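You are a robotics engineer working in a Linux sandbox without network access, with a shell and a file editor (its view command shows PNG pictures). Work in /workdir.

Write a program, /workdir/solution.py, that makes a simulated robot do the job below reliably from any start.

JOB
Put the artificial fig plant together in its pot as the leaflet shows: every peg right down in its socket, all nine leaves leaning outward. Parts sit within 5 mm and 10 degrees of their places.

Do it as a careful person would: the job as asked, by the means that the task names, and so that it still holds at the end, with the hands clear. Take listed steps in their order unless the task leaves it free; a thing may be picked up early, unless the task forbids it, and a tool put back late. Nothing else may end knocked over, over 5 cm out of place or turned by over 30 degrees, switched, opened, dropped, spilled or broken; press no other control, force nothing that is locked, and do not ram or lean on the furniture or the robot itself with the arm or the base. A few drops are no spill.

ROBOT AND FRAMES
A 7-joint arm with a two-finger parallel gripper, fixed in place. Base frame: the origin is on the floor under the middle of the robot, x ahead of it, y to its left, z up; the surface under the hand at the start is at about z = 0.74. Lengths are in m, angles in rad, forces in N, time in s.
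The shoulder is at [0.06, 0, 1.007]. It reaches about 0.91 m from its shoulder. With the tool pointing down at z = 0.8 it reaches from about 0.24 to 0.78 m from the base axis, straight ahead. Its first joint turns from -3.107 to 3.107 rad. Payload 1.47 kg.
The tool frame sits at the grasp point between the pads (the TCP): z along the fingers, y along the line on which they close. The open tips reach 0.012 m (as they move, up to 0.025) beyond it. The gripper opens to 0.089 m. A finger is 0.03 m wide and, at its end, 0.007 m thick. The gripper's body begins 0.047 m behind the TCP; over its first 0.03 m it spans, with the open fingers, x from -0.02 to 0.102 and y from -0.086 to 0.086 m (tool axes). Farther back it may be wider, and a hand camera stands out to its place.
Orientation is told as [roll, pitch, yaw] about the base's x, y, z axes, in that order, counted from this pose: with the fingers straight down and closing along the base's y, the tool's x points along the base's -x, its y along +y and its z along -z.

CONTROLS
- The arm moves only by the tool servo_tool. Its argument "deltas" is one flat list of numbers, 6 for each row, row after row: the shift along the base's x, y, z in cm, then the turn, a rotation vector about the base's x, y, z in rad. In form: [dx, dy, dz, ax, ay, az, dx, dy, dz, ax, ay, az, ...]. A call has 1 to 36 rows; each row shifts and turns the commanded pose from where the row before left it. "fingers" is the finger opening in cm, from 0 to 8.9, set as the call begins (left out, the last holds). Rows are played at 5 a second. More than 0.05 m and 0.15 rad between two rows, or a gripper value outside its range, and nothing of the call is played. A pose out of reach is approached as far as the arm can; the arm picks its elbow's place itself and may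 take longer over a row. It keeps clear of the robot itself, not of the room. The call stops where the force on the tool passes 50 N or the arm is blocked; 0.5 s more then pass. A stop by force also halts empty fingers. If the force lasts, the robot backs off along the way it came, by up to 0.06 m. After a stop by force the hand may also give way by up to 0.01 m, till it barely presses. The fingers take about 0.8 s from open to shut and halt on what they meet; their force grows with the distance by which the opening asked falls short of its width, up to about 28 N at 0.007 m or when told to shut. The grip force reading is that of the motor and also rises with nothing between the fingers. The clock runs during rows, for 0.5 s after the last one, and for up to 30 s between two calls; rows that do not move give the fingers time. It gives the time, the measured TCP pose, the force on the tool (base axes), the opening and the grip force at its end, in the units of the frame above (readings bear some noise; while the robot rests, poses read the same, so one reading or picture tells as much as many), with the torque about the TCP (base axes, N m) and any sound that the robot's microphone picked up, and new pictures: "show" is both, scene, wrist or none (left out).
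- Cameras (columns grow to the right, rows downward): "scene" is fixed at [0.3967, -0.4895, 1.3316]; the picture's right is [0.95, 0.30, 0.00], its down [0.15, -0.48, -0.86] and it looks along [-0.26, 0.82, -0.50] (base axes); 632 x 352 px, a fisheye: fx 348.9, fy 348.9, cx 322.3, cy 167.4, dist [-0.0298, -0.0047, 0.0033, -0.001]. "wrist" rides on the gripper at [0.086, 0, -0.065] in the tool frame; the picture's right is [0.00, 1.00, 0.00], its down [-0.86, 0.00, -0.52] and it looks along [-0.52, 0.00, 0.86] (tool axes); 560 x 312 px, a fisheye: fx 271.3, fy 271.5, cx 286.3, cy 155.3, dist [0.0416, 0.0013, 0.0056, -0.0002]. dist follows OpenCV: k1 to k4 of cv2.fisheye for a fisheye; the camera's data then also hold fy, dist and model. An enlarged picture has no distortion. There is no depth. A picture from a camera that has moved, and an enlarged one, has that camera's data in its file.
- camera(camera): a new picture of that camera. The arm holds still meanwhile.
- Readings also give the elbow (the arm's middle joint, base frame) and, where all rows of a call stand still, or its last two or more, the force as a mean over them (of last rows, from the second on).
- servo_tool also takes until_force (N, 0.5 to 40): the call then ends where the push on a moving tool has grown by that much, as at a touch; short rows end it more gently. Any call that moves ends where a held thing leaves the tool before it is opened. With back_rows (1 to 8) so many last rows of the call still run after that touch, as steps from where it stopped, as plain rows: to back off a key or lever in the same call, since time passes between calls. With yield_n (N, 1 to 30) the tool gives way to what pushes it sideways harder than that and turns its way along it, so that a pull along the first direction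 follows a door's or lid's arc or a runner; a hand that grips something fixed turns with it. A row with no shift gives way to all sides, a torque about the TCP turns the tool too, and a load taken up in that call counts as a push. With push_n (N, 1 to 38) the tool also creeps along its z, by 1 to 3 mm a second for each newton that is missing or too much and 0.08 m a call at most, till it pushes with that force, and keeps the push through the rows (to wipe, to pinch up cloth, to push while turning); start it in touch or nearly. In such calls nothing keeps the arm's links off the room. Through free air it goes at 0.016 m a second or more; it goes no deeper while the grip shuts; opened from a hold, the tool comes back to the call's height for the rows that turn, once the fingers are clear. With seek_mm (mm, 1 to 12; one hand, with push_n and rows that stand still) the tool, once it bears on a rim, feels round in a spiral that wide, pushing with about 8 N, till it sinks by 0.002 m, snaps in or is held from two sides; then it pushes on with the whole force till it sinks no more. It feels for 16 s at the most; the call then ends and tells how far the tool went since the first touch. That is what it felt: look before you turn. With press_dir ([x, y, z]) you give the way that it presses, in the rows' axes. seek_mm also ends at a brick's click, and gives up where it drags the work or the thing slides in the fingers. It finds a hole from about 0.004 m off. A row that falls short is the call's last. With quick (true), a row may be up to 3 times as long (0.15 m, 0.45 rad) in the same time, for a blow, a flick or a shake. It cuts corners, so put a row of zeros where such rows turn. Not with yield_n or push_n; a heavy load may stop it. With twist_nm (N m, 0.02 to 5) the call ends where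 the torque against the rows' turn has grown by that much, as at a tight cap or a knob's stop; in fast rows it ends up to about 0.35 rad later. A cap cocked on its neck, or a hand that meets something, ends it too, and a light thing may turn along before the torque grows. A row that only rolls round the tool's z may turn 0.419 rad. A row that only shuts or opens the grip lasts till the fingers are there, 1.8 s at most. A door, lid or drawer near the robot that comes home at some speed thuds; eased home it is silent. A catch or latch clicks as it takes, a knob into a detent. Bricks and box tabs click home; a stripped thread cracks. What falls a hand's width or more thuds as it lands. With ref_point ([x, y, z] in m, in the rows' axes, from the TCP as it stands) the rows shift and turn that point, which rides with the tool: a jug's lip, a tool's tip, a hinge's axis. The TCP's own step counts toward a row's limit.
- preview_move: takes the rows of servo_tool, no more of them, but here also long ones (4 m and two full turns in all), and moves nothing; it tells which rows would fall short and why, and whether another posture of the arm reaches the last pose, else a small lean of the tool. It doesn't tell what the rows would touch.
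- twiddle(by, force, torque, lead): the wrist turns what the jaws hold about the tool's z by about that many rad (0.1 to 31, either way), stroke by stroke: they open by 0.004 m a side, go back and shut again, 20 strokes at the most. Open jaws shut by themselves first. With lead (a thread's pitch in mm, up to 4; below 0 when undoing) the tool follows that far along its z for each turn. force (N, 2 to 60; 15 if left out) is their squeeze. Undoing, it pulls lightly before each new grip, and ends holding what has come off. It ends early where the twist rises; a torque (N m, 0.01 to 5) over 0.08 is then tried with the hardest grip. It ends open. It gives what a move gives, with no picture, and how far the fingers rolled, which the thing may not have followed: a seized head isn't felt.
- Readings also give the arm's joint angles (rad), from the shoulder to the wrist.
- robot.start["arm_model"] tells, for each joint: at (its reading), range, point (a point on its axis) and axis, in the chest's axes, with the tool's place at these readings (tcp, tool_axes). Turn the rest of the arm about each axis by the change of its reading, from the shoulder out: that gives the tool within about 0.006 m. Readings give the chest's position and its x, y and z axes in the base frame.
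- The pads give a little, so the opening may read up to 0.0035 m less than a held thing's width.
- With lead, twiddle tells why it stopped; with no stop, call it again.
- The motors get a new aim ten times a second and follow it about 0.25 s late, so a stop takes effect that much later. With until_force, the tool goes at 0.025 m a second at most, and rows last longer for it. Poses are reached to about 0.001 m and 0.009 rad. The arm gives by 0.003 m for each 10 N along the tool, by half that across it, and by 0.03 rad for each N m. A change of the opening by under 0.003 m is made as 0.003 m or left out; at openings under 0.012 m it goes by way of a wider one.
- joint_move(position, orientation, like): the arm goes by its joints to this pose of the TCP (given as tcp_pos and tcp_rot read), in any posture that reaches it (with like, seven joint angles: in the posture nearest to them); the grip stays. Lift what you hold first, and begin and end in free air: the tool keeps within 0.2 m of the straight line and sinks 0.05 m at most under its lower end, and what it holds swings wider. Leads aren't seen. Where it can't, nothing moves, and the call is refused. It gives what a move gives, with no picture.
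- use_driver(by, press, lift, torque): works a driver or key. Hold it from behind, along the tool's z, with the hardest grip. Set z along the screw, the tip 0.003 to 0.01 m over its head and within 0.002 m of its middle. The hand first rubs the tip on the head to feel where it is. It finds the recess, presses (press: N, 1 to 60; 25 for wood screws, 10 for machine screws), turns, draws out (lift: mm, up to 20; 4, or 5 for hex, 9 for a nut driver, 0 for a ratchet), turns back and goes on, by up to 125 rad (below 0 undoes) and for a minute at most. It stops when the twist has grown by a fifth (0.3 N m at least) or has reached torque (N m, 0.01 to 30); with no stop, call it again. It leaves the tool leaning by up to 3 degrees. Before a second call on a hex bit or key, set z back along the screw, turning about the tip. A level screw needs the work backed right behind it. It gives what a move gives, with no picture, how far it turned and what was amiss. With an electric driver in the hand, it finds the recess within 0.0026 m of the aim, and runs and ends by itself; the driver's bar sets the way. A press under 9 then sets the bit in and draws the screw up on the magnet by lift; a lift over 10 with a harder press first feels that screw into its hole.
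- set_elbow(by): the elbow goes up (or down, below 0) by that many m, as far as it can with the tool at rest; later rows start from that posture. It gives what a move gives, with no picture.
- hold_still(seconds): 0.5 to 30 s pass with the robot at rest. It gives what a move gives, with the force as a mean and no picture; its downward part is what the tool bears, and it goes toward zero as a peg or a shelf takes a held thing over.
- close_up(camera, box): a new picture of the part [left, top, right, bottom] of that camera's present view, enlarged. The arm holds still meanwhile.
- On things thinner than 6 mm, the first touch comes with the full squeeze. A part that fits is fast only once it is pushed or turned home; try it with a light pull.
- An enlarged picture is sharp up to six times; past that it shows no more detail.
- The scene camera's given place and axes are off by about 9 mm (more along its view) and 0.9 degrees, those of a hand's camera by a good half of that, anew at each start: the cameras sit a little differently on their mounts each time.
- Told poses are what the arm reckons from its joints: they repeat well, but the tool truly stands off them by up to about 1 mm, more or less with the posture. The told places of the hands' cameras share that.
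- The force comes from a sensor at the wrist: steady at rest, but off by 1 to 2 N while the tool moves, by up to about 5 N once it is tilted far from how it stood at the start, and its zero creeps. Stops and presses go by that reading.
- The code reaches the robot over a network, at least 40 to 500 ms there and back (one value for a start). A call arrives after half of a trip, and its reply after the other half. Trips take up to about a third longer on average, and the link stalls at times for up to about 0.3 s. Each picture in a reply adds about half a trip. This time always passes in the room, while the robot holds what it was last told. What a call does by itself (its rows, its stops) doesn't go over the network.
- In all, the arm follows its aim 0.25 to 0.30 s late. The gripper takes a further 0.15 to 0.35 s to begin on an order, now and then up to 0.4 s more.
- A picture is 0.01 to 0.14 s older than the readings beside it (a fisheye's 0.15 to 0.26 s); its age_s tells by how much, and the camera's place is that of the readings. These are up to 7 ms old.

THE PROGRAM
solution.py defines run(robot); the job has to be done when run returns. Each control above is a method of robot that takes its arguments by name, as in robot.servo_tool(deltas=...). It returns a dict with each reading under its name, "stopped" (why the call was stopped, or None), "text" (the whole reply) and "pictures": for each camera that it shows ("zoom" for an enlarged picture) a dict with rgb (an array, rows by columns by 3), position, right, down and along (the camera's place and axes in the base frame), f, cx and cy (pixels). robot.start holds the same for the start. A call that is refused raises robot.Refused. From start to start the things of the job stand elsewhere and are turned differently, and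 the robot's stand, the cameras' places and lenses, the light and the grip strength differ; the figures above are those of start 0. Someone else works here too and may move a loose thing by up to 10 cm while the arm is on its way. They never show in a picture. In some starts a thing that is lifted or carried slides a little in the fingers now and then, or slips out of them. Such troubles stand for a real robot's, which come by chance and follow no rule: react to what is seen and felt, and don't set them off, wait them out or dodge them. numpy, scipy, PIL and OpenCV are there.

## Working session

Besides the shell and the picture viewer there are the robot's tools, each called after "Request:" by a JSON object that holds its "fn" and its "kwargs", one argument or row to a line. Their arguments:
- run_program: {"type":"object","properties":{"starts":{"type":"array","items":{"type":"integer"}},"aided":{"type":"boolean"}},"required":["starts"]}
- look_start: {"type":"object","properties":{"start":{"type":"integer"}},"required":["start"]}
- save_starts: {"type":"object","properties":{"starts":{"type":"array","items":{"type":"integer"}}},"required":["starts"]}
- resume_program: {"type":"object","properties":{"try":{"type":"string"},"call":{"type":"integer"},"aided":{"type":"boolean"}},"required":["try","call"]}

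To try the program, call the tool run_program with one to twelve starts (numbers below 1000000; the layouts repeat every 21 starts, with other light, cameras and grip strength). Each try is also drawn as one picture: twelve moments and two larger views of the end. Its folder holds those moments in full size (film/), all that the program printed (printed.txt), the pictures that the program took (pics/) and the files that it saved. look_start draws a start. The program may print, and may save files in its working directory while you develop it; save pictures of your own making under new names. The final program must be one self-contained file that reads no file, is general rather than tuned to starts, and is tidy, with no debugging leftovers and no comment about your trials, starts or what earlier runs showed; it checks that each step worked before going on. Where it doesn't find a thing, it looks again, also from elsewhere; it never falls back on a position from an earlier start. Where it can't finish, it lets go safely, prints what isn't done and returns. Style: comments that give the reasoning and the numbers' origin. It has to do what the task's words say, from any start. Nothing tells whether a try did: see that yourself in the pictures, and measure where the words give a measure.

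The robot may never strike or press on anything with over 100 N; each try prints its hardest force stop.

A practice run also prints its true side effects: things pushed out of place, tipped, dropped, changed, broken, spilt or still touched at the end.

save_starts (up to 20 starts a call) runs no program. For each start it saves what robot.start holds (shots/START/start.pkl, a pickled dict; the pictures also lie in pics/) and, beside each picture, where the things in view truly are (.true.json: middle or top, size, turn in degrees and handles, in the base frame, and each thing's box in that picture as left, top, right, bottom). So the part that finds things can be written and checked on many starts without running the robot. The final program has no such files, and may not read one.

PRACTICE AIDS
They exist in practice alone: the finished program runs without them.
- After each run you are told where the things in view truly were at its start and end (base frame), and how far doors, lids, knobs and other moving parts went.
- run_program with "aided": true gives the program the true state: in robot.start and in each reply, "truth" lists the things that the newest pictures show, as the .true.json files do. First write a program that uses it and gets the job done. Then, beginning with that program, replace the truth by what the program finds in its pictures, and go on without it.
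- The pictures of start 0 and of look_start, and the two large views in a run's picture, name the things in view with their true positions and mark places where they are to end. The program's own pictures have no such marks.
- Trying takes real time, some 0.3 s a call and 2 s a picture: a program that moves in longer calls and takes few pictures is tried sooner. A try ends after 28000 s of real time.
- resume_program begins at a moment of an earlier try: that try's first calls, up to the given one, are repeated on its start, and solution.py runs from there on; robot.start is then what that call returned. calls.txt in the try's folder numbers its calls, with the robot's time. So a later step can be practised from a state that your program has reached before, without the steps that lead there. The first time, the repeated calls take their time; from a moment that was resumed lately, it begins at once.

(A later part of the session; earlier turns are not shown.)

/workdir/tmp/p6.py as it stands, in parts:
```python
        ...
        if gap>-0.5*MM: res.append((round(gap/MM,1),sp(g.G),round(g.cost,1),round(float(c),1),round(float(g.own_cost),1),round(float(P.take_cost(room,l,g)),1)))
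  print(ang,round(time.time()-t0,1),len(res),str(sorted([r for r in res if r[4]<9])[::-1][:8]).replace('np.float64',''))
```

```bash
cd /workdir && grep -n "" runs/014_start1/log.txt | sed -n '/GAUGE/,$p' | cut -d: -f2- | grep -v truth | sed 's/np.float64//g; s/, /,/g; s/  */ /g' | sed -n '1,22p;58,150p' | cut -c1-150
```

```text
 65.7 #42 GAUGE
 65.7 #43 servo 1 {'fingers': 3.0} p [0.3129,0.2879,1.0006] F [0.0,0.3,0.2] w 0.0301 
 77.3 #44 servo 22 {} p [0.4862,-0.1349,0.9193] F [0.1,0.3,0.2] w 0.0301 
 82.4 #46 servo 20 {} p [0.5003,-0.1389,0.9202] F [0.0,0.2,0.1] w 0.0301 
 87.3 #48 servo 20 {} p [0.5026,-0.1256,0.9206] F [-0.2,0.1,0.2] w 0.0301 
 92.2 #50 servo 21 {} p [0.4902,-0.123,0.9198] F [-0.2,0.0,0.3] w 0.0301 
 97.3 #51 fit pot r8.0 a 0.73 [0.49,0.69,0.9,0.85] [0.52,0.18,0.24,-0.33,-0.35,0.37]
 97.3 #52 servo 1 {'fingers': 2.0} p [0.4901,-0.1231,0.9198] F [-0.2,0.0,-0.1] w 0.02 
 98.9 #53 fit pot r1.5 a 0.81 [0.48,0.93,0.89,0.93] [-0.0,-0.0,0.03,0.06,0.06,1.88]
 98.9 #53 fit pot r1.5 a 0.80 [0.49,0.93,0.89,0.9] [-0.01,-0.0,0.04,0.07,0.04,1.41]
 98.9 #53 fit pot r1.5 a 0.80 [0.48,0.92,0.89,0.91] [-0.0,-0.01,0.04,0.08,0.02,2.28]
 98.9 #53 fit pot r1.5 a 0.80 [0.48,0.93,0.87,0.9] [-0.01,-0.01,0.04,0.08,-0.0,2.26]
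 98.9 #53 fit pot r1.5 a 0.81 [0.5,0.94,0.87,0.91] [-0.01,0.01,0.03,0.08,-0.02,1.36]
 98.9 #53 fit pot r1.5 a 0.80 [0.5,0.91,0.87,0.91] [-0.0,0.01,0.03,0.08,-0.04,1.43]
 98.9 #53 fit pot r1.5 a 0.80 [0.48,0.92,0.89,0.93] [-0.0,0.0,0.04,0.06,-0.05,2.0]
 98.9 #53 fit pot r1.5 a 0.82 [0.48,0.95,0.91,0.93] [-0.01,0.01,0.04,0.05,-0.06,3.45]
 98.9 #53 camera [-4.33,-1.7,11.31,-0.07,-0.25,-0.04] table 0.7412
 98.9 #53 TAKE gravel bed [ 0.309 -0.126 0.74 ] tilt 1 True
 98.9 #54 servo 36 {'fingers': 4.91} p [0.3528,-0.0374,0.9087] F [-0.3,0.1,0.2] w 0.0488 
 110.2 #55 servo 13 {'fingers': 4.91} p [0.3094,-0.0485,0.8534] F [0.1,0.1,0.3] w 0.0488 
 113.5 #57 fit gravel bed r6.0 a 0.95 [-0.17,0.42,1.57,-0.42,-0.84,0.98]
 113.5 #58 servo 5 {'fingers': 4.91} p [0.3071,-0.1274,0.8188] F [-0.2,0.3,0.0] w 0.0488 
 149.3 #82 >> The gravel bed is in.
 149.3 #82 TAKE long trunk [0.363 0.016 0.759] tilt 0 True
 149.3 #83 servo 18 {'fingers': 3.16} p [0.334,-0.0603,0.916] F [-0.3,-0.1,0.1] w 0.0312 
 154.8 #85 fit long trunk r6.0 a 0.97 [-0.23,-0.29,0.04,-0.38,-0.15,0.1]
 154.8 #86 servo 32 {'fingers': 3.16} p [0.3622,0.0154,0.8805] F [-0.4,-0.3,0.3] w 0.0312 
 162.4 #87 fit long trunk r4.0 a 0.86 [0.77,0.94] [0.24,0.18,0.59,0.13,-0.28,0.1]
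 162.4 #88 servo 7 {'until_force': 10} p [0.3624,0.0142,0.852] F [-0.4,-0.2,0.2] w 0.0312 
 165.1 #89 fit long trunk r2.0 a 0.96 [0.96,0.95] [-0.1,-0.11,-0.23,-0.07,0.14,-0.09]
 165.1 #90 servo 5 {'until_force': 10} p [0.3628,0.0143,0.8362] F [-0.3,-0.2,0.4] w 0.0312 
 167.2 #91 fit long trunk r1.5 a 0.96 [0.97,0.96] [0.15,-0.1,0.23,0.02,0.06,-0.01]
 167.2 #91 PINCH long trunk [0.363 0.015 0.76 ] tilt 0 spin 20 pitch -0
 167.2 #92 servo 1 {'fingers': 0.0} p [0.3629,0.0143,0.8363] F [-0.3,-0.2,0.4] w 0.0208 
 168.9 #93 servo 8 {} p [0.363,0.0143,0.8811] F [-0.2,0.0,-0.2] w 0.0208 
 171.2 #94 fit long trunk r2.0 a 0.96 [-0.12,-0.09,-0.0,0.57,-0.22,0.05]
 171.2 #94 INSERT
 171.2 #95 servo 36 {} p [0.4692,-0.1086,0.9604] F [-0.3,-0.7,-0.1] w 0.0208 
 179.4 #96 servo 14 {} p [0.4948,-0.1298,0.9606] F [-0.2,-0.3,-0.1] w 0.0208 
 182.9 #97 fit pot r5.0 a 0.98 [-0.27,0.03,-0.12,-0.02,0.13,0.2]
 182.9 #97 fit long trunk r2.0 a 0.94 [-0.07,0.04,0.07,-0.06,0.09,0.03]
 182.9 #98 servo 7 {'until_force': 10} p [0.4954,-0.1297,0.9346] F [0.0,-0.5,0.0] w 0.0208 
 185.5 #99 fit pot r2.0 a 1.00 [0.1,-0.01,0.13,0.05,-0.03,0.12]
 185.5 #99 fit long trunk r2.0 a 0.95 [-0.04,0.02,0.04,-0.03,0.01,0.02]
 185.5 #100 servo 5 {'until_force': 10} p [0.4954,-0.1298,0.9274] F [-0.2,-0.4,0.1] w 0.0208 
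 187.4 #101 fit pot r1.5 a 0.99 [0.06,0.09,-0.05,0.03,-0.02,0.06]
 187.4 #101 fit long trunk r2.0 a 0.96 [0.01,-0.01,-0.0,-0.0,0.02,-0.0]
 187.4 #102 servo 22 {'until_force': 6} p [0.4954,-0.1303,0.905] F [-0.4,-0.5,1.0] w 0.0208 stopped in row 22: the force on the tool changed by as muc
 192.9 #103 fit pot r2.0 a 0.99 [-0.13,0.01,-0.11,0.04,-0.0,-0.02]
 192.9 #103 fit long trunk r2.0 a 0.92 [0.0,0.0,-0.01,0.03,0.05,0.02]
 192.9 #103 LET_GO 0.028560000000000002
 192.9 #104 servo 2 {} p [0.4954,-0.1303,0.905] F [-0.4,-0.5,0.7] w 0.0208 
 194.2 #105 servo 1 {'fingers': 2.86} p [0.4954,-0.1303,0.905] F [-0.3,-0.5,0.5] w 0.0288 
 195.5 #106 servo 11 {} p [0.4957,-0.13,0.9494] F [0.1,-0.4,0.2] w 0.0288 
 198.4 #107 fit pot r2.0 a 0.95 [0.13,0.21,0.04,-0.03,-0.02,0.01]
 198.4 #107 fit long trunk r3.0 a 0.98 [0.06,0.29,0.14,-0.1,0.06,-0.05]
 198.4 #107 sits long trunk [-0.29,-0.14,-0.1,0.01,0.16,-0.29] lean 0.2
 198.4 #107 >> The long trunk is in.
 198.4 #107 TAKE small leaf [ 0.357 -0.237 0.749] tilt 61 False
 198.4 #108 servo 17 {'fingers': 2.03} p [0.331,-0.3151,0.854] F [-0.1,-0.2,0.0] w 0.02 
 204.6 #110 fit small leaf r6.0 a 0.97 [-0.41,0.28,0.76,-0.37,0.42,-0.4]
 204.6 #111 servo 5 {'fingers': 2.03} p [0.3649,-0.2415,0.8211] F [0.0,-0.2,0.2] w 0.02 
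 206.7 #112 fit small leaf r4.0 a 0.98 [0.97,0.99] [-0.02,0.11,-0.1,0.02,-0.08,-0.15]
 206.7 #113 servo 7 {'until_force': 10} p [0.3629,-0.2405,0.7911] F [0.2,-0.1,0.6] w 0.0195 
 209.4 #114 fit small leaf r2.0 a 0.97 [0.97,0.96] [0.19,0.13,-0.09,0.07,0.06,0.11]
 209.4 #115 servo 5 {'until_force': 10} p [0.3631,-0.2408,0.7752] F [0.0,-0.3,0.5] w 0.0195 
 211.6 #116 fit small leaf r1.5 a 0.93 [0.96,0.88] [0.19,0.23,-0.2,0.17,0.01,0.16]
 211.6 #116 PINCH small leaf [ 0.358 -0.236 0.749] tilt 62 spin 180 pitch -60
 211.6 #117 servo 1 {'fingers': 0.0} p [0.3632,-0.2408,0.7753] F [0.0,-0.3,0.6] w 0.0125 
 213.3 #118 servo 8 {} p [0.3636,-0.2408,0.8205] F [-0.1,-0.2,0.0] w 0.0125 
 215.6 #119 fit small leaf r2.0 a 0.87 [0.3,0.07,0.56,-0.33,-0.07,0.78]
 215.6 #119 PARK
 215.6 #120 servo 34 {} p [0.3255,0.4198,0.8218] F [0.1,-0.1,0.7] w 0.0125 
 223.9 #121 fit small leaf r2.0 a 0.89 [-0.03,0.0,0.03,0.02,0.01,0.02]
 223.9 #122 servo 4 {'until_force': 4} p [0.3264,0.419,0.7839] F [0.0,-0.4,0.4] w 0.0125 
 226.3 #123 servo 7 {'until_force': 3} p [0.3263,0.419,0.7759] F [0.0,-0.1,0.6] w 0.0125 
 228.4 #123 LET_GO 0.0203
 228.4 #124 servo 2 {} p [0.3263,0.4191,0.776] F [0.0,-0.1,0.5] w 0.0125 
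 229.5 #125 servo 1 {'fingers': 2.03} p [0.3264,0.4191,0.776] F [0.1,0.0,0.7] w 0.02 
 230.7 #126 servo 11 {} p [0.3277,0.4201,0.8209] F [0.2,-0.2,0.6] w 0.02 
 233.6 #127 fit small leaf r8.0 a 0.97 [0.88,-0.51,-0.07,-0.1,-0.47,0.05]
 233.6 #127 TAKE large leaf [0.578 0.034 0.753] tilt 41 True
 233.6 #128 servo 27 {'fingers': 2.03} p [0.5186,0.0997,0.856] F [0.7,-0.2,1.1] w 0.02 
 241.0 #130 fit large leaf r6.0 a 0.96 [-0.11,0.58,0.36,-0.02,-0.41,0.24]
 241.0 #131 servo 5 {'fingers': 2.03} p [0.5882,0.0579,0.8229] F [0.5,0.0,1.1] w 0.02 
 243.1 #132 fit large leaf r4.0 a 0.96 [0.95,1.0] [0.35,-0.23,-0.33,-0.0,-0.16,0.07]
 243.1 #133 servo 7 {'until_force': 10} p [0.5826,0.0476,0.7948] F [0.5,-0.2,0.9] w 0.02 
 245.8 #134 fit large leaf r2.0 a 0.95 [0.95,0.95] [0.46,-0.27,-0.25,-0.09,-0.09,-0.01]
 245.8 #135 servo 5 {'until_force': 10} p [0.5817,0.0433,0.7813] F [0.5,-0.4,1.2] w 0.02 
 247.9 #136 fit large leaf r1.5 a 0.94 [0.95,0.9] [-0.11,0.06,0.22,-0.03,0.13,-0.05]
 247.9 #137 servo 4 {'until_force': 10} p [0.5818,0.0434,0.7804] F [0.5,-0.3,1.0] w 0.02 
 249.6 #138 fit large leaf r1.5 a 0.96 [0.95,0.99] [-0.21,0.12,-0.01,0.09,-0.04,0.04]
 249.6 #139 servo 4 {'until_force': 10} p [0.5811,0.0426,0.7815] F [0.5,-0.2,1.0] w 0.02 
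 251.3 #139 PINCH large leaf [0.578 0.034 0.752] tilt 40 spin -0 pitch 20
 251.3 #140 servo 1 {'fingers': 0.0} p [0.5812,0.0427,0.7813] F [0.4,-0.3,1.0] w 0.0125 
 252.6 #141 servo 8 {} p [0.5811,0.0429,0.826] F [0.6,-0.2,0.9] w 0.0125 
 254.9 #142 fit large leaf r2.0 a 0.81 [-0.11,0.04,0.6,0.3,-0.18,0.17]
 254.9 #142 INSERT
 254.9 #143 servo 23 {} p [0.476,-0.1153,0.9548] F [0.1,-0.2,0.7] w 0.0125 
 260.5 #144 fit long trunk r5.0 a 0.93 [0.6,-0.17,-0.45,-0.15,-0.04,-0.02]
 260.5 #144 fit large leaf r2.0 a 0.83 [-0.11,-0.09,-0.01,-0.0,-0.16,-0.0]
 260.5 #145 servo 7 {'until_force': 10} p [0.4758,-0.1152,0.9291] F [0.0,0.0,1.1] w 0.0125 
 263.1 #146 fit long trunk r2.0 a 0.94 [-0.09,-0.18,-0.23,0.0,-0.04,-0.04]
 263.1 #146 fit large leaf r2.0 a 0.86 [0.02,0.01,0.01,0.15,-0.22,0.17]
 263.1 #147 servo 5 {'until_force': 10} p [0.4758,-0.1151,0.9213] F [0.2,0.0,0.7] w 0.0125 
 265.0 #148 fit long trunk r1.5 a 0.93 [-0.0,0.24,0.26,-0.08,0.02,-0.05]
 265.0 #148 fit large leaf r2.0 a 0.84 [0.19,-0.01,-0.11,0.03,-0.51,0.41]
 265.0 #149 servo 4 {'until_force': 10} p [0.476,-0.1151,0.9225] F [0.2,0.0,0.6] w 0.0125 
 266.7 #150 fit long trunk r1.5 a 0.95 [0.19,-0.31,-0.07,0.05,0.01,0.07]
 266.7 #150 fit large leaf r2.0 a 0.85 [-0.09,-0.0,0.12,-0.03,0.92,-0.04]
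 266.7 #151 servo 4 {'until_force': 10} p [0.476,-0.115,0.9216] F [0.2,-0.3,0.6] w 0.0125 
 268.4 #152 fit long trunk r1.5 a 0.94 [-0.05,0.15,0.15,-0.01,-0.02,0.0]
 268.4 #152 fit large leaf r2.0 a 0.83 [0.11,-0.01,-0.06,-0.03,-0.49,-0.01]
 268.4 #153 servo 18 {'until_force': 6} p [0.4757,-0.1148,0.9043] F [-0.3,-0.1,1.6] w 0.0125 stopped in row 18: the force on the tool changed by as mu
 273.0 #154 fit long trunk r2.0 a 0.95 [-0.19,-0.12,0.12,-0.46,0.53,0.63]
```

```bash
cd /workdir && ls -la . src dev tmp | head -120 && wc -l src/*.py && cat tmp/opt.py
```

```text
.:
total 140
drwxr-xr-x  9 agent agent   4096 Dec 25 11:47 .
drwxr-xr-x 22 root  root    4096 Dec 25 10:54 ..
drwxr-xr-x  2 agent agent   4096 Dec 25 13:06 dev
drwxr-xr-x  2 agent agent   4096 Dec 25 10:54 pics
drwxr-xr-x 34 agent agent   4096 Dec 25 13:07 runs
drwxr-xr-x 22 agent agent   4096 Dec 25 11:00 shots
-rw-r--r--  1 agent agent 104337 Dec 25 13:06 solution.py
drwxr-xr-x  2 agent agent   4096 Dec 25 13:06 src
drwxr-xr-x  3 agent agent   4096 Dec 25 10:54 start0
drwxr-xr-x  2 agent agent   4096 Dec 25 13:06 tmp

dev:
total 164
drwxr-xr-x 2 agent agent  4096 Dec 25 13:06 .
drwxr-xr-x 9 agent agent  4096 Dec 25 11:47 ..
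-rw-r--r-- 1 agent agent  1588 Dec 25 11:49 aid.py
-rw-r--r-- 1 agent agent  4568 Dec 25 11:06 base.py
-rw-r--r-- 1 agent agent   270 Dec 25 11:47 build.py
-rw-r--r-- 1 agent agent   649 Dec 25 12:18 data.py
-rw-r--r-- 1 agent agent  8469 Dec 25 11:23 eng.py
-rw-r--r-- 1 agent agent 97399 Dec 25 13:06 lib.py
-rw-r--r-- 1 agent agent  4080 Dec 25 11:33 models.py
-rw-r--r-- 1 agent agent  1141 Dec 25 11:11 mont.py
-rw-r--r-- 1 agent agent  4005 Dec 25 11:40 parts.py
-rw-r--r-- 1 agent agent  5337 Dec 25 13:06 trace.py
-rw-r--r-- 1 agent agent   430 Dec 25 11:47 viz.py
-rw-r--r-- 1 agent agent   457 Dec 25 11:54 vm.py

src:
total 120
drwxr-xr-x 2 agent agent  4096 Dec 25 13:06 .
drwxr-xr-x 9 agent agent  4096 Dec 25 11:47 ..
-rw-r--r-- 1 agent agent 17405 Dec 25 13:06 a_geom.py
-rw-r--r-- 1 agent agent 10587 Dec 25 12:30 b_sight.py
-rw-r--r-- 1 agent agent  9139 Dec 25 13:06 c_arm.py
-rw-r--r-- 1 agent agent  4766 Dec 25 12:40 d_room.py
-rw-r--r-- 1 agent agent 15668 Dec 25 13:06 e_find.py
-rw-r--r-- 1 agent agent 15992 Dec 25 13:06 f_plan.py
-rw-r--r-- 1 agent agent  6190 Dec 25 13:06 g_plant.py
-rw-r--r-- 1 agent agent 17652 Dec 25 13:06 h_job.py

tmp:
total 11680
drwxr-xr-x 2 agent agent    4096 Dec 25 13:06 .
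drwxr-xr-x 9 agent agent    4096 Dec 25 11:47 ..
-rw-r--r-- 1 agent agent  513199 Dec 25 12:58 a.png
-rw-r--r-- 1 agent agent 1465476 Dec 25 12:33 b.png
-rw-r--r-- 1 agent agent 2063413 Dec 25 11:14 c.png
-rw-r--r-- 1 agent agent    1544 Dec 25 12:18 c1.py
-rw-r--r-- 1 agent agent     483 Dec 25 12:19 c2.py
-rw-r--r-- 1 agent agent 2370560 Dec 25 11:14 d.png
-rw-r--r-- 1 agent agent    5693 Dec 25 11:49 e1.py
-rw-r--r-- 1 agent agent    1033 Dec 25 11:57 e2.py
-rw-r--r-- 1 agent agent    1510 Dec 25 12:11 e3.py
-rw-r--r-- 1 agent agent    1947 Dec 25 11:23 f1.py
-rw-r--r-- 1 agent agent    2425 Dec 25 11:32 f2.py
-rw-r--r-- 1 agent agent    3877 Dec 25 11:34 f3.py
-rw-r--r-- 1 agent agent    1958 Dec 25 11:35 f4.py
-rw-r--r-- 1 agent agent    2505 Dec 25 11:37 f5.py
-rw-r--r-- 1 agent agent     777 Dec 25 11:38 f6.py
-rw-r--r-- 1 agent agent    3463 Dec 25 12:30 found21.pkl
-rw-r--r-- 1 agent agent    3455 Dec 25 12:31 found22.pkl
-rw-r--r-- 1 agent agent    3471 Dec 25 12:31 found23.pkl
-rw-r--r-- 1 agent agent    3463 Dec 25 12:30 found24.pkl
-rw-r--r-- 1 agent agent    3455 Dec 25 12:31 found25.pkl
-rw-r--r-- 1 agent agent    3463 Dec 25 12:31 found26.pkl
-rw-r--r-- 1 agent agent    3455 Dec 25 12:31 found27.pkl
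-rw-r--r-- 1 agent agent    3124 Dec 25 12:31 found28.pkl
-rw-r--r-- 1 agent agent    3463 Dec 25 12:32 found29.pkl
-rw-r--r-- 1 agent agent    3447 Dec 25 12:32 found30.pkl
-rw-r--r-- 1 agent agent    3447 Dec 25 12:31 found31.pkl
-rw-r--r-- 1 agent agent    3471 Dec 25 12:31 found33.pkl
-rw-r--r-- 1 agent agent    3479 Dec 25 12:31 found34.pkl
-rw-r--r-- 1 agent agent    3439 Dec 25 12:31 found35.pkl
-rw-r--r-- 1 agent agent    3471 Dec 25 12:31 found36.pkl
-rw-r--r-- 1 agent agent    3439 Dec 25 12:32 found37.pkl
-rw-r--r-- 1 agent agent    3463 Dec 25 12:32 found38.pkl
-rw-r--r-- 1 agent agent    3447 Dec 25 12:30 found40.pkl
-rw-r--r-- 1 agent agent     823 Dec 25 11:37 g1.py
-rw-r--r-- 1 agent agent    3178 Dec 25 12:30 g2.py
-rw-r--r-- 1 agent agent     625 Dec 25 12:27 g3.py
-rw-r--r-- 1 agent agent     639 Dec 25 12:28 g4.py
-rw-r--r-- 1 agent agent 3131599 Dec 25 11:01 m0.png
-rw-r--r-- 1 agent agent 2129701 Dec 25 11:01 m1.png
-rw-r--r-- 1 agent agent    1124 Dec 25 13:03 o1
-rw-r--r-- 1 agent agent     639 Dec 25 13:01 o2
-rw-r--r-- 1 agent agent       7 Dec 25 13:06 opt.py
-rw-r--r-- 1 agent agent    5004 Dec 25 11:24 p1.pkl
-rw-r--r-- 1 agent agent    2009 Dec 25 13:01 p1.py
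-rw-r--r-- 1 agent agent   12185 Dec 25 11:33 p2.pkl
-rw-r--r-- 1 agent agent    1581 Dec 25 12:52 p2.py
-rw-r--r-- 1 agent agent    9636 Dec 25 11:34 p3.pkl
-rw-r--r-- 1 agent agent    1191 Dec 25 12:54 p3.py
-rw-r--r-- 1 agent agent   14937 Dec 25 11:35 p4.pkl
-rw-r--r-- 1 agent agent    1198 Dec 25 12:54 p4.py
-rw-r--r-- 1 agent agent     980 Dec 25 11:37 p5.pkl
-rw-r--r-- 1 agent agent    1456 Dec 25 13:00 p5.py
-rw-r--r-- 1 agent agent    1159 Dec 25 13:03 p6.py
-rw-r--r-- 1 agent agent     508 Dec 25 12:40 r1.py
-rw-r--r-- 1 agent agent     226 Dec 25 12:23 rg.sh
-rw-r--r-- 1 agent agent    1492 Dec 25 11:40 s1.py
-rw-r--r-- 1 agent agent    1541 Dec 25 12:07 s2.py
-rw-r--r-- 1 agent agent     594 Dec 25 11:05 st.py
-rw-r--r-- 1 agent agent     584 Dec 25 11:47 t1.py
-rw-r--r-- 1 agent agent     529 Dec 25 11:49 t2.py
-rw-r--r-- 1 agent agent    1185 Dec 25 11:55 t3.py
-rw-r--r-- 1 agent agent     490 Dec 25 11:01 tab.py
-rw-r--r-- 1 agent agent    1472 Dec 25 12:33 top.py
  393 src/a_geom.py
  201 src/b_sight.py
  182 src/c_arm.py
  107 src/d_room.py
  265 src/e_find.py
  283 src/f_plan.py
  133 src/g_plant.py
  376 src/h_job.py
 1940 total
STOP=4
```

```bash
cd /workdir && cat src/h_job.py
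```

```text
# ---------------------------------------------------------------- the job

class Job:
    """Looks over the table, then moves one part at a time. Whatever goes wrong raises a Setback, after which
    `advance` goes on from what is then known."""
    PATIENCE = 12  # setbacks in a row, with no part added, before it gives up

    def __init__(self, robot):
        self.hand = Hand(robot)
        self.scene = self.plant = self.planner = None
        self.table = 0.74  # as the task gives it, until the pot has been measured
        self.held = self.grasp = None
        self.bound_for_plant = False
        self.way_back = None  # the pose to return to when the hand is down among things
        self.clues = []       # where things that are missing were last seen
        self.plant_astray = False

    # ------------------------------------------------------------ moving and looking

    @property
    def things(self):
        return self.scene.things if self.scene else []

    def router(self, opening=0.0):
        load = self.held and apply(inv(self.grasp.G), self.held.shape.cloud(7 * MM))
        return Router(self.hand.joints, Room(self.things, self.table), max(opening, self.hand.opening), load)

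    def move(self, path, **how):
        """Follows a path and makes sure that the load is still there. Tells whether the hand got to the end."""
        arrived = self.hand.follow(path, **how)
        if self.held:
            self.held.T = self.hand.T @ inv(self.grasp.G)
            if self.hand.opening < self.grasp.width - 4 * MM:  # the pads give by 3.5 mm at most
                part, self.held = self.held, None
                self.clues.append(part.middle)
                raise Setback('the %s slipped out of the fingers' % part.name)
        return arrived

    def creep(self, T, step=8 * MM):
        """A short move close to things."""
        if not self.move([T], step=step, swing=0.05, rest=3, until_force=10):
            raise Setback('the hand met something')

    def withdraw(self):
        if self.way_back is not None:
            T, self.way_back = self.way_back, None
            self.move([T], step=10 * MM, swing=0.05, rest=1)

    def travel(self, T, opening=None):
        self.withdraw()
        hand = self.hand
        path = self.router(opening or 0.0).route(hand.T, hand.q, T)
        if path is None:
            raise Setback('no free way for the hand')
        if not self.move(path, rest=3, opening=opening):
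            raise Setback('the arm stopped short (%s)' % hand.reply['stopped'])

    def reaches(self, T, opening=None):
        """Travels to a pose that can be done without."""
        try:
            self.travel(T, opening)
            return True
        except Setback:
            return False

    def ring(self, target, count, stances, above=0.0):
        """Goes round a target and yields at up to `count` stops. stances: distances and slants, best first."""
        self.withdraw()
        router, stops = self.router(), []
        for heading in bearing(target) + (np.arange(count) + 0.5) * 2 * np.pi / count:
            for distance, slant in stances:
                T = viewpoint(target, distance, heading, slant * DEG, above)
                q = self.hand.joints.solve(T)
                if q is not None and router.clear(T, q, 30 * MM):
                    stops.append((q[6], T))
                    break
        for _, T in sorted(stops, key=lambda stop: stop[0], reverse=bool(self.hand.q[6] > 0)):
            if self.reaches(T):
                yield T

    # ------------------------------------------------------------ finding things

    def sweep(self):
        """Fisheye pictures of the whole table, from two arcs round the robot that end where the table does. The
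        picture's long side lies along the radius, and the fingers are shut to hide little."""
        hand, views = self.hand, []
        start = angle = bearing(hand.T[:3, 3])

        def stop(radius, height, side):
            eye = np.array([0.06 + radius * np.cos(angle), radius * np.sin(angle), self.table + height])
            return viewpoint(eye, 0, angle + side * np.pi / 2, 12 * DEG)

        inner, outer = (0.38, 0.35, 1), (0.57, 0.39, -1)
        hand.grip(0)
        hand.repose(stop(*inner), hand.joints.solve(stop(*inner)))
        for leg, (arc, way) in enumerate(((inner, -1), (outer, 1), (inner, -1))):
            over_table = leg == 0
            while abs(angle - start) < 2.4:
                self.reaches(stop(*arc))
                views.append(hand.look())
                share = bluish(views[-1].rgb).mean()
                if angle < start + 0.45 if leg == 2 else over_table and share < 0.25:
                    break
                over_table |= share > 0.3
                angle += way * 17 * DEG
        return views

    def survey(self):
        hand = self.hand
        hand.calibrate([hand.lens])
        views = self.sweep()
        scene = self.scene = Scene(views, self.table)
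        # The pot and the holders are large and are seen from all round, so they tell how the camera is turned.
        scene.find(views, FIXTURES[:3])
        hand.calibrate([hand.lens, views[0]], [(t, best_views(t, views, 6)) for t in scene.things], 6 * MM, views)
        for thing in scene.things:
            settle(thing, best_views(thing, views, 4), scene.things, 2 * MM, starts=4)
        scene.find(views, self.missing())

    def missing(self):
        known = collections.Counter((t.kind, t.size) for t in self.things + [self.held] if t)
        return list((collections.Counter(FIXTURES + STEPS) - known).elements())

    def lose(self, thing):
        self.things.remove(thing)
        self.clues.append(thing.middle)

    def search(self):
        """Looks for what is missing: where it was last seen, and then all over the table."""
        self.withdraw()
        self.hand.grip(0)
        low, high = self.scene.edge.min(0), self.scene.edge.max(0)
        places = [p for p in itertools.product(*(np.arange(a + 0.1, b, 0.2) for a, b in zip(low, high)))
                  if self.scene.inside(p) > 0.05 and norm(p) < 0.8]
        clues, self.clues = self.clues, []
        places.sort(key=lambda p: norm(p - (clues[0] if clues else self.hand.T[:3, 3])[:2]))
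        for place in clues + places:
            if not self.missing():
                return
            target = np.r_[place[:2], self.table + 0.02]
            views = [self.hand.look() for _ in self.ring(target, 6, ((0.33, 28), (0.42, 28), (0.5, 15), (0.42, 42)))]
            if views:
                for thing in [t for t in self.things if t.kind != 'leaflet' and not self.in_plant(t)]:
                    if norm(thing.middle - target) < 0.2 and all(
                            self.scene.gone(thing, view) for view in best_views(thing, views, 2) or views):
                        self.things.remove(thing)
                self.scene.find(views, self.missing(), target)

    def in_plant(self, thing):
        return self.plant is not None and thing in [self.plant.pot] + self.plant.parts

    def gauge(self):
        """Measures the pot from close by. That gives the table's height, the turn of the three-sided socket and,
        with the fingers, the last word on how the camera sits."""
        hand = self.hand
        pot = next(t for t in self.things if t.kind == 'pot')
        boss = apply(pot.T, UP * POT_BOSS * MM)
        hand.grip(30 * MM)
        views = [hand.look(boss, 0.06) for _ in self.ring(boss, 4, ((0.19, 25), (0.25, 20), (0.32, 15)), 0.1)]
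        if len(views) < 2 or fit(pot, views, self.things, [3, 3, 2, 0.2, 0.2, 1], 8 * MM) < 0.5:
            self.lose(pot)
            raise Setback('the pot is not where it was')
        hand.grip(20 * MM)
        hand.calibrate(views + [hand.look(apply(hand.T, UP * 0.01), 0.03)], [(pot, views)], 2.5 * MM, views)
        turned = [pot.at(pot.T @ turn(z=a * DEG)) for a in range(0, 120, 15)]
        for trial in turned:
            fit(trial, views, [], [0.1, 0.1, 0.1, 0.05, 0.05, 8], 1.5 * MM, starts=8, count=1500)
        pot.T = max(turned, key=lambda trial: agreement(trial.traces, [1])).T
        self.table = self.scene.table = pot.T[2, 3]
        self.plant, self.planner = Plant(pot), Planner(hand.joints, self.table, self.scene.edge)

    # ------------------------------------------------------------ taking a part

    def order(self):
        return Order(self.planner, self.plant, self.things)

    def close_look(self, part, *more):
        """An enlarged picture of a part's handle and what is near it, and of other points if given."""
        X = part.cloud(7 * MM)
        return self.hand.look(np.concatenate([X[norm(X - centre(part)) < 0.05], *more]), 4 * MM)

    def take(self, part, for_plant):
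        hand = self.hand

        def planned():
            plan = self.order().into_plant(part) if for_plant else self.order().aside(part)
            if plan is None:
                raise Setback('no way to take the %s as it lies' % part.name)
            return plan.grasp

        # One picture tells distance poorly, so the first is taken from beside the way in.
        grasp = planned()
        sides = [part.T @ grasp.G @ shift(0, side * aside, -back)
                 for aside, back in ((0.08, 0.08), (0.06, 0.13), (0.04, 0.06), (0, 0.07)) for side in (1, -1)]
        if not any(self.reaches(T, grasp.opening) for T in sides):
            part.parked += 1
            raise Setback('no free way to the ' + part.name)
        wide, views = hand.look(), [hand.look(part.cloud(7 * MM), 12 * MM)]
        moved = [t for t in self.things if t is not part and t.kind != 'leaflet' and not self.in_plant(t)
                 and norm(t.middle - centre(part)) < 0.25 and self.scene.gone(t, wide)]
        if all(settle(part, views, self.things, reach) < 0.65 for reach in (6 * MM, 12 * MM, 4 * MM)):
            moved.append(part)
        for thing in moved:
            self.lose(thing)
        if moved:
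            raise Setback('not where it was: ' + ', '.join(t.name for t in moved))
        grasp = planned()
        self.travel(part.T @ grasp.G @ shift(z=-STANDOFF), grasp.opening)
        self.way_back = hand.T
        for back, reach in ((15 * MM, 4 * MM), (0, 2 * MM), (0, 1.5 * MM), (0, 1.5 * MM)):
            view = self.close_look(part)
            if settle(part, views + [view], self.things, reach) < 0.5 or agreement(part.traces[-1:]) < 0.4:
                self.lose(part)
                raise Setback('the %s has moved' % part.name)
            if apart(hand.T @ shift(z=0.02), part.T @ grasp.G @ shift(z=0.02))[0] < 0.5 * MM:
                break
            self.creep(part.T @ grasp.G @ shift(z=-back))
        self.pinch(part, grasp)
        self.bound_for_plant = for_plant

    def pinch(self, part, grasp):
        hand = self.hand
        G, way = inv(part.T) @ hand.T, way_out(part)
        if not -3.5 * MM < hand.grip(0) - grasp.width < 2.5 * MM:
            hand.grip(grasp.opening)
            self.lose(part)
            raise Setback('the fingers did not close on the ' + part.name)
        self.things.remove(part)
        self.held, self.grasp, self.way_back = part, Grasp(part, centred(part, G)), None
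        self.move([shift(*way * STANDOFF) @ hand.T], step=8 * MM, rest=2)
        self.regard(self.close_look(part))

    def regard(self, view):
        """Measures how the held part sits. The pads fix it across them, but it may slide and pivot between them."""
        part, grasp = self.held, self.grasp
        pivot = jaws(part, grasp.G)
        for slack, reach in ((1, 2 * MM), (4, 8 * MM)):
            part.T = view.tool @ inv(grasp.G)
            agrees = fit(part, [view], self.things, [slack, 0.3, slack, 2 if part.kind == 'bud' else 0.7, 3 * slack, 2 * slack],
                         reach, pivot)
            if agrees > 0.7:
                break
        if agrees < 0.45:
            self.bound_for_plant = False
            raise Setback('the %s is not seen as it was gripped' % part.name)
        self.grasp = Grasp(part, inv(part.T) @ view.tool)

    # ------------------------------------------------------------ putting it in

    def sight(self, part, base, reach):
        """Measures a base with the part over it or in it. A trunk stands loosely and tips with its load."""
        X = base.cloud(7 * MM)
        view = self.close_look(part, X[X[:, 2] > X[:, 2].max() - 0.05])
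        if part is self.held:
            part.T = view.tool @ inv(self.grasp.G)
        d, tip = reach / 2 / MM, 0.2 if base.kind == 'pot' else 1.5
        for again in (1, 3):
            if fit(base, [view], self.things + [part], [d, d, d / 2, tip, tip, 0.5 if base.kind == 'pot' else 2],
                   reach * again, np.eye(4)) > 0.55:
                self.plant.carry(base)
                return view
        self.plant_astray = True
        raise Setback('the plant is not where it was')

    def insert(self):
        hand, plant, part = self.hand, self.plant, self.held
        base, peg = plant.base(part), peg_length(part)
        cost, seat = min(((self.planner.seat_cost(self.planner.socket_room(part.at(base.T @ S), self.things), base.T @ S, self.grasp), S)
                          for S in plant.seats(part)), key=lambda option: option[0])
        if cost == np.inf or self.grasp.gap(self.grasp.trunk) < -1.5 * MM:
            self.bound_for_plant = False
            raise Setback('the %s cannot go in as it is held' % part.name)

        def aim(height, nudge=(0, 0)):
            return base.T @ seat @ shift(nudge[0] * MM, nudge[1] * MM, height) @ self.grasp.G

        def measured(reach):
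            self.regard(self.sight(part, base, reach))
            return apply(inv(base.T @ seat), apply(part.T, -UP * peg)) + UP * peg

        self.travel(aim(peg + 35 * MM))
        self.way_back = hand.T
        measured(5 * MM)
        self.creep(aim(peg + 10 * MM))
        measured(2 * MM)
        for nudge in ((0, 0), (0, 0), (1, 0), (-1, 0), (0, 0.7), (0, -0.7), (2, 0), (-2, 0)):
            for _ in range(3):
                self.creep(aim(peg + 2.5 * MM, nudge), 4 * MM)
                if norm(measured(1.5 * MM)[:2] / MM - nudge) < 0.3:
                    break
            self.move([aim(-3 * MM, nudge)], step=1.2 * MM, rest=1, until_force=6)
            height = measured(2 * MM)[2]
            if MM < height < peg - 3 * MM:  # in the socket, but rubbing
                self.move([aim(-4 * MM)], step=1.2 * MM, rest=1, until_force=14)
                height = measured(2 * MM)[2]
            if height < MM:
                break
        else:
            self.bound_for_plant = False
            raise Setback('the %s does not go in' % part.name)
        self.let_go(self.grasp.release)
        view = self.sight(part, base, 2 * MM)
        agrees = fit(part, [view], self.things, [0.7, 0.7, 1, 1.5, 3, 1.5], 3 * MM, np.eye(4))
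        if agrees < 0.5 or not seated(part, base.T @ seat):
            self.lose(part)
            raise Setback('the %s did not stay in its socket' % part.name)
        plant.attach(part, seat)

    def let_go(self, opening):
        """Eases off, opens the fingers and draws them back along their own length."""
        hand, part = self.hand, self.held
        self.move([shift(z=np.clip(hand.force[2] - 1, 0, 10) * 0.3 * MM) @ hand.T], rest=1)  # the arm gives 0.3 mm a newton
        self.held = None
        self.things.append(part)
        hand.grip(opening)
        self.way_back = None
        self.move([hand.T @ shift(z=-STANDOFF)], step=6 * MM, rest=3)

    def park(self):
        part, order = self.held, self.order()
        self.withdraw()
        end = self.planner.parking(part, self.grasp, self.things, lambda T: order.later(part, T))
        if end is None:
            raise Setback('no room to put down the ' + part.name)
        self.travel(shift(z=STANDOFF) @ end @ self.grasp.G)
        self.way_back = self.hand.T
        with contextlib.suppress(Setback):
            self.regard(self.close_look(part))
        self.move([shift(z=6 * MM) @ end @ self.grasp.G], step=10 * MM, until_force=4)
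        self.move([shift(z=-MM) @ end @ self.grasp.G], step=1.2 * MM, rest=1, until_force=3)
        part.parked += 1
        self.let_go(self.grasp.opening)
        part.T = settled(part, part.T)
        if settle(part, [self.hand.look(part.cloud(7 * MM), 15 * MM)], self.things, 8 * MM) < 0.65:
            self.lose(part)

    # ------------------------------------------------------------ all of it

    def advance(self):
        """Does the next thing that is needed."""
        if self.held:
            self.insert() if self.bound_for_plant and not self.plant_astray else self.park()
        elif self.scene is None:
            self.survey()
        elif self.missing():
            self.search()
            if self.missing():
                raise Setback('not found: ' + ', '.join(Thing(*m).name for m in self.missing()))
        elif self.plant is None:
            self.gauge()
        else:
            self.take(*self.order().next(*STEPS[len(self.plant.parts)]))

    @property
    def done(self):
        return len(self.plant.parts) if self.plant else 0

    def build(self):
        setbacks = 0
        while self.done < len(STEPS) and setbacks < self.PATIENCE:
            before = self.done
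            try:
                self.advance()
            except Setback as setback:
                print('Setback: %s.' % setback)
                setbacks += 1
            if self.done > before:
                print('The %s is in.' % self.plant.parts[-1].name)
                setbacks = 0


def run(robot):
    job = Job(robot)
    job.build()
```

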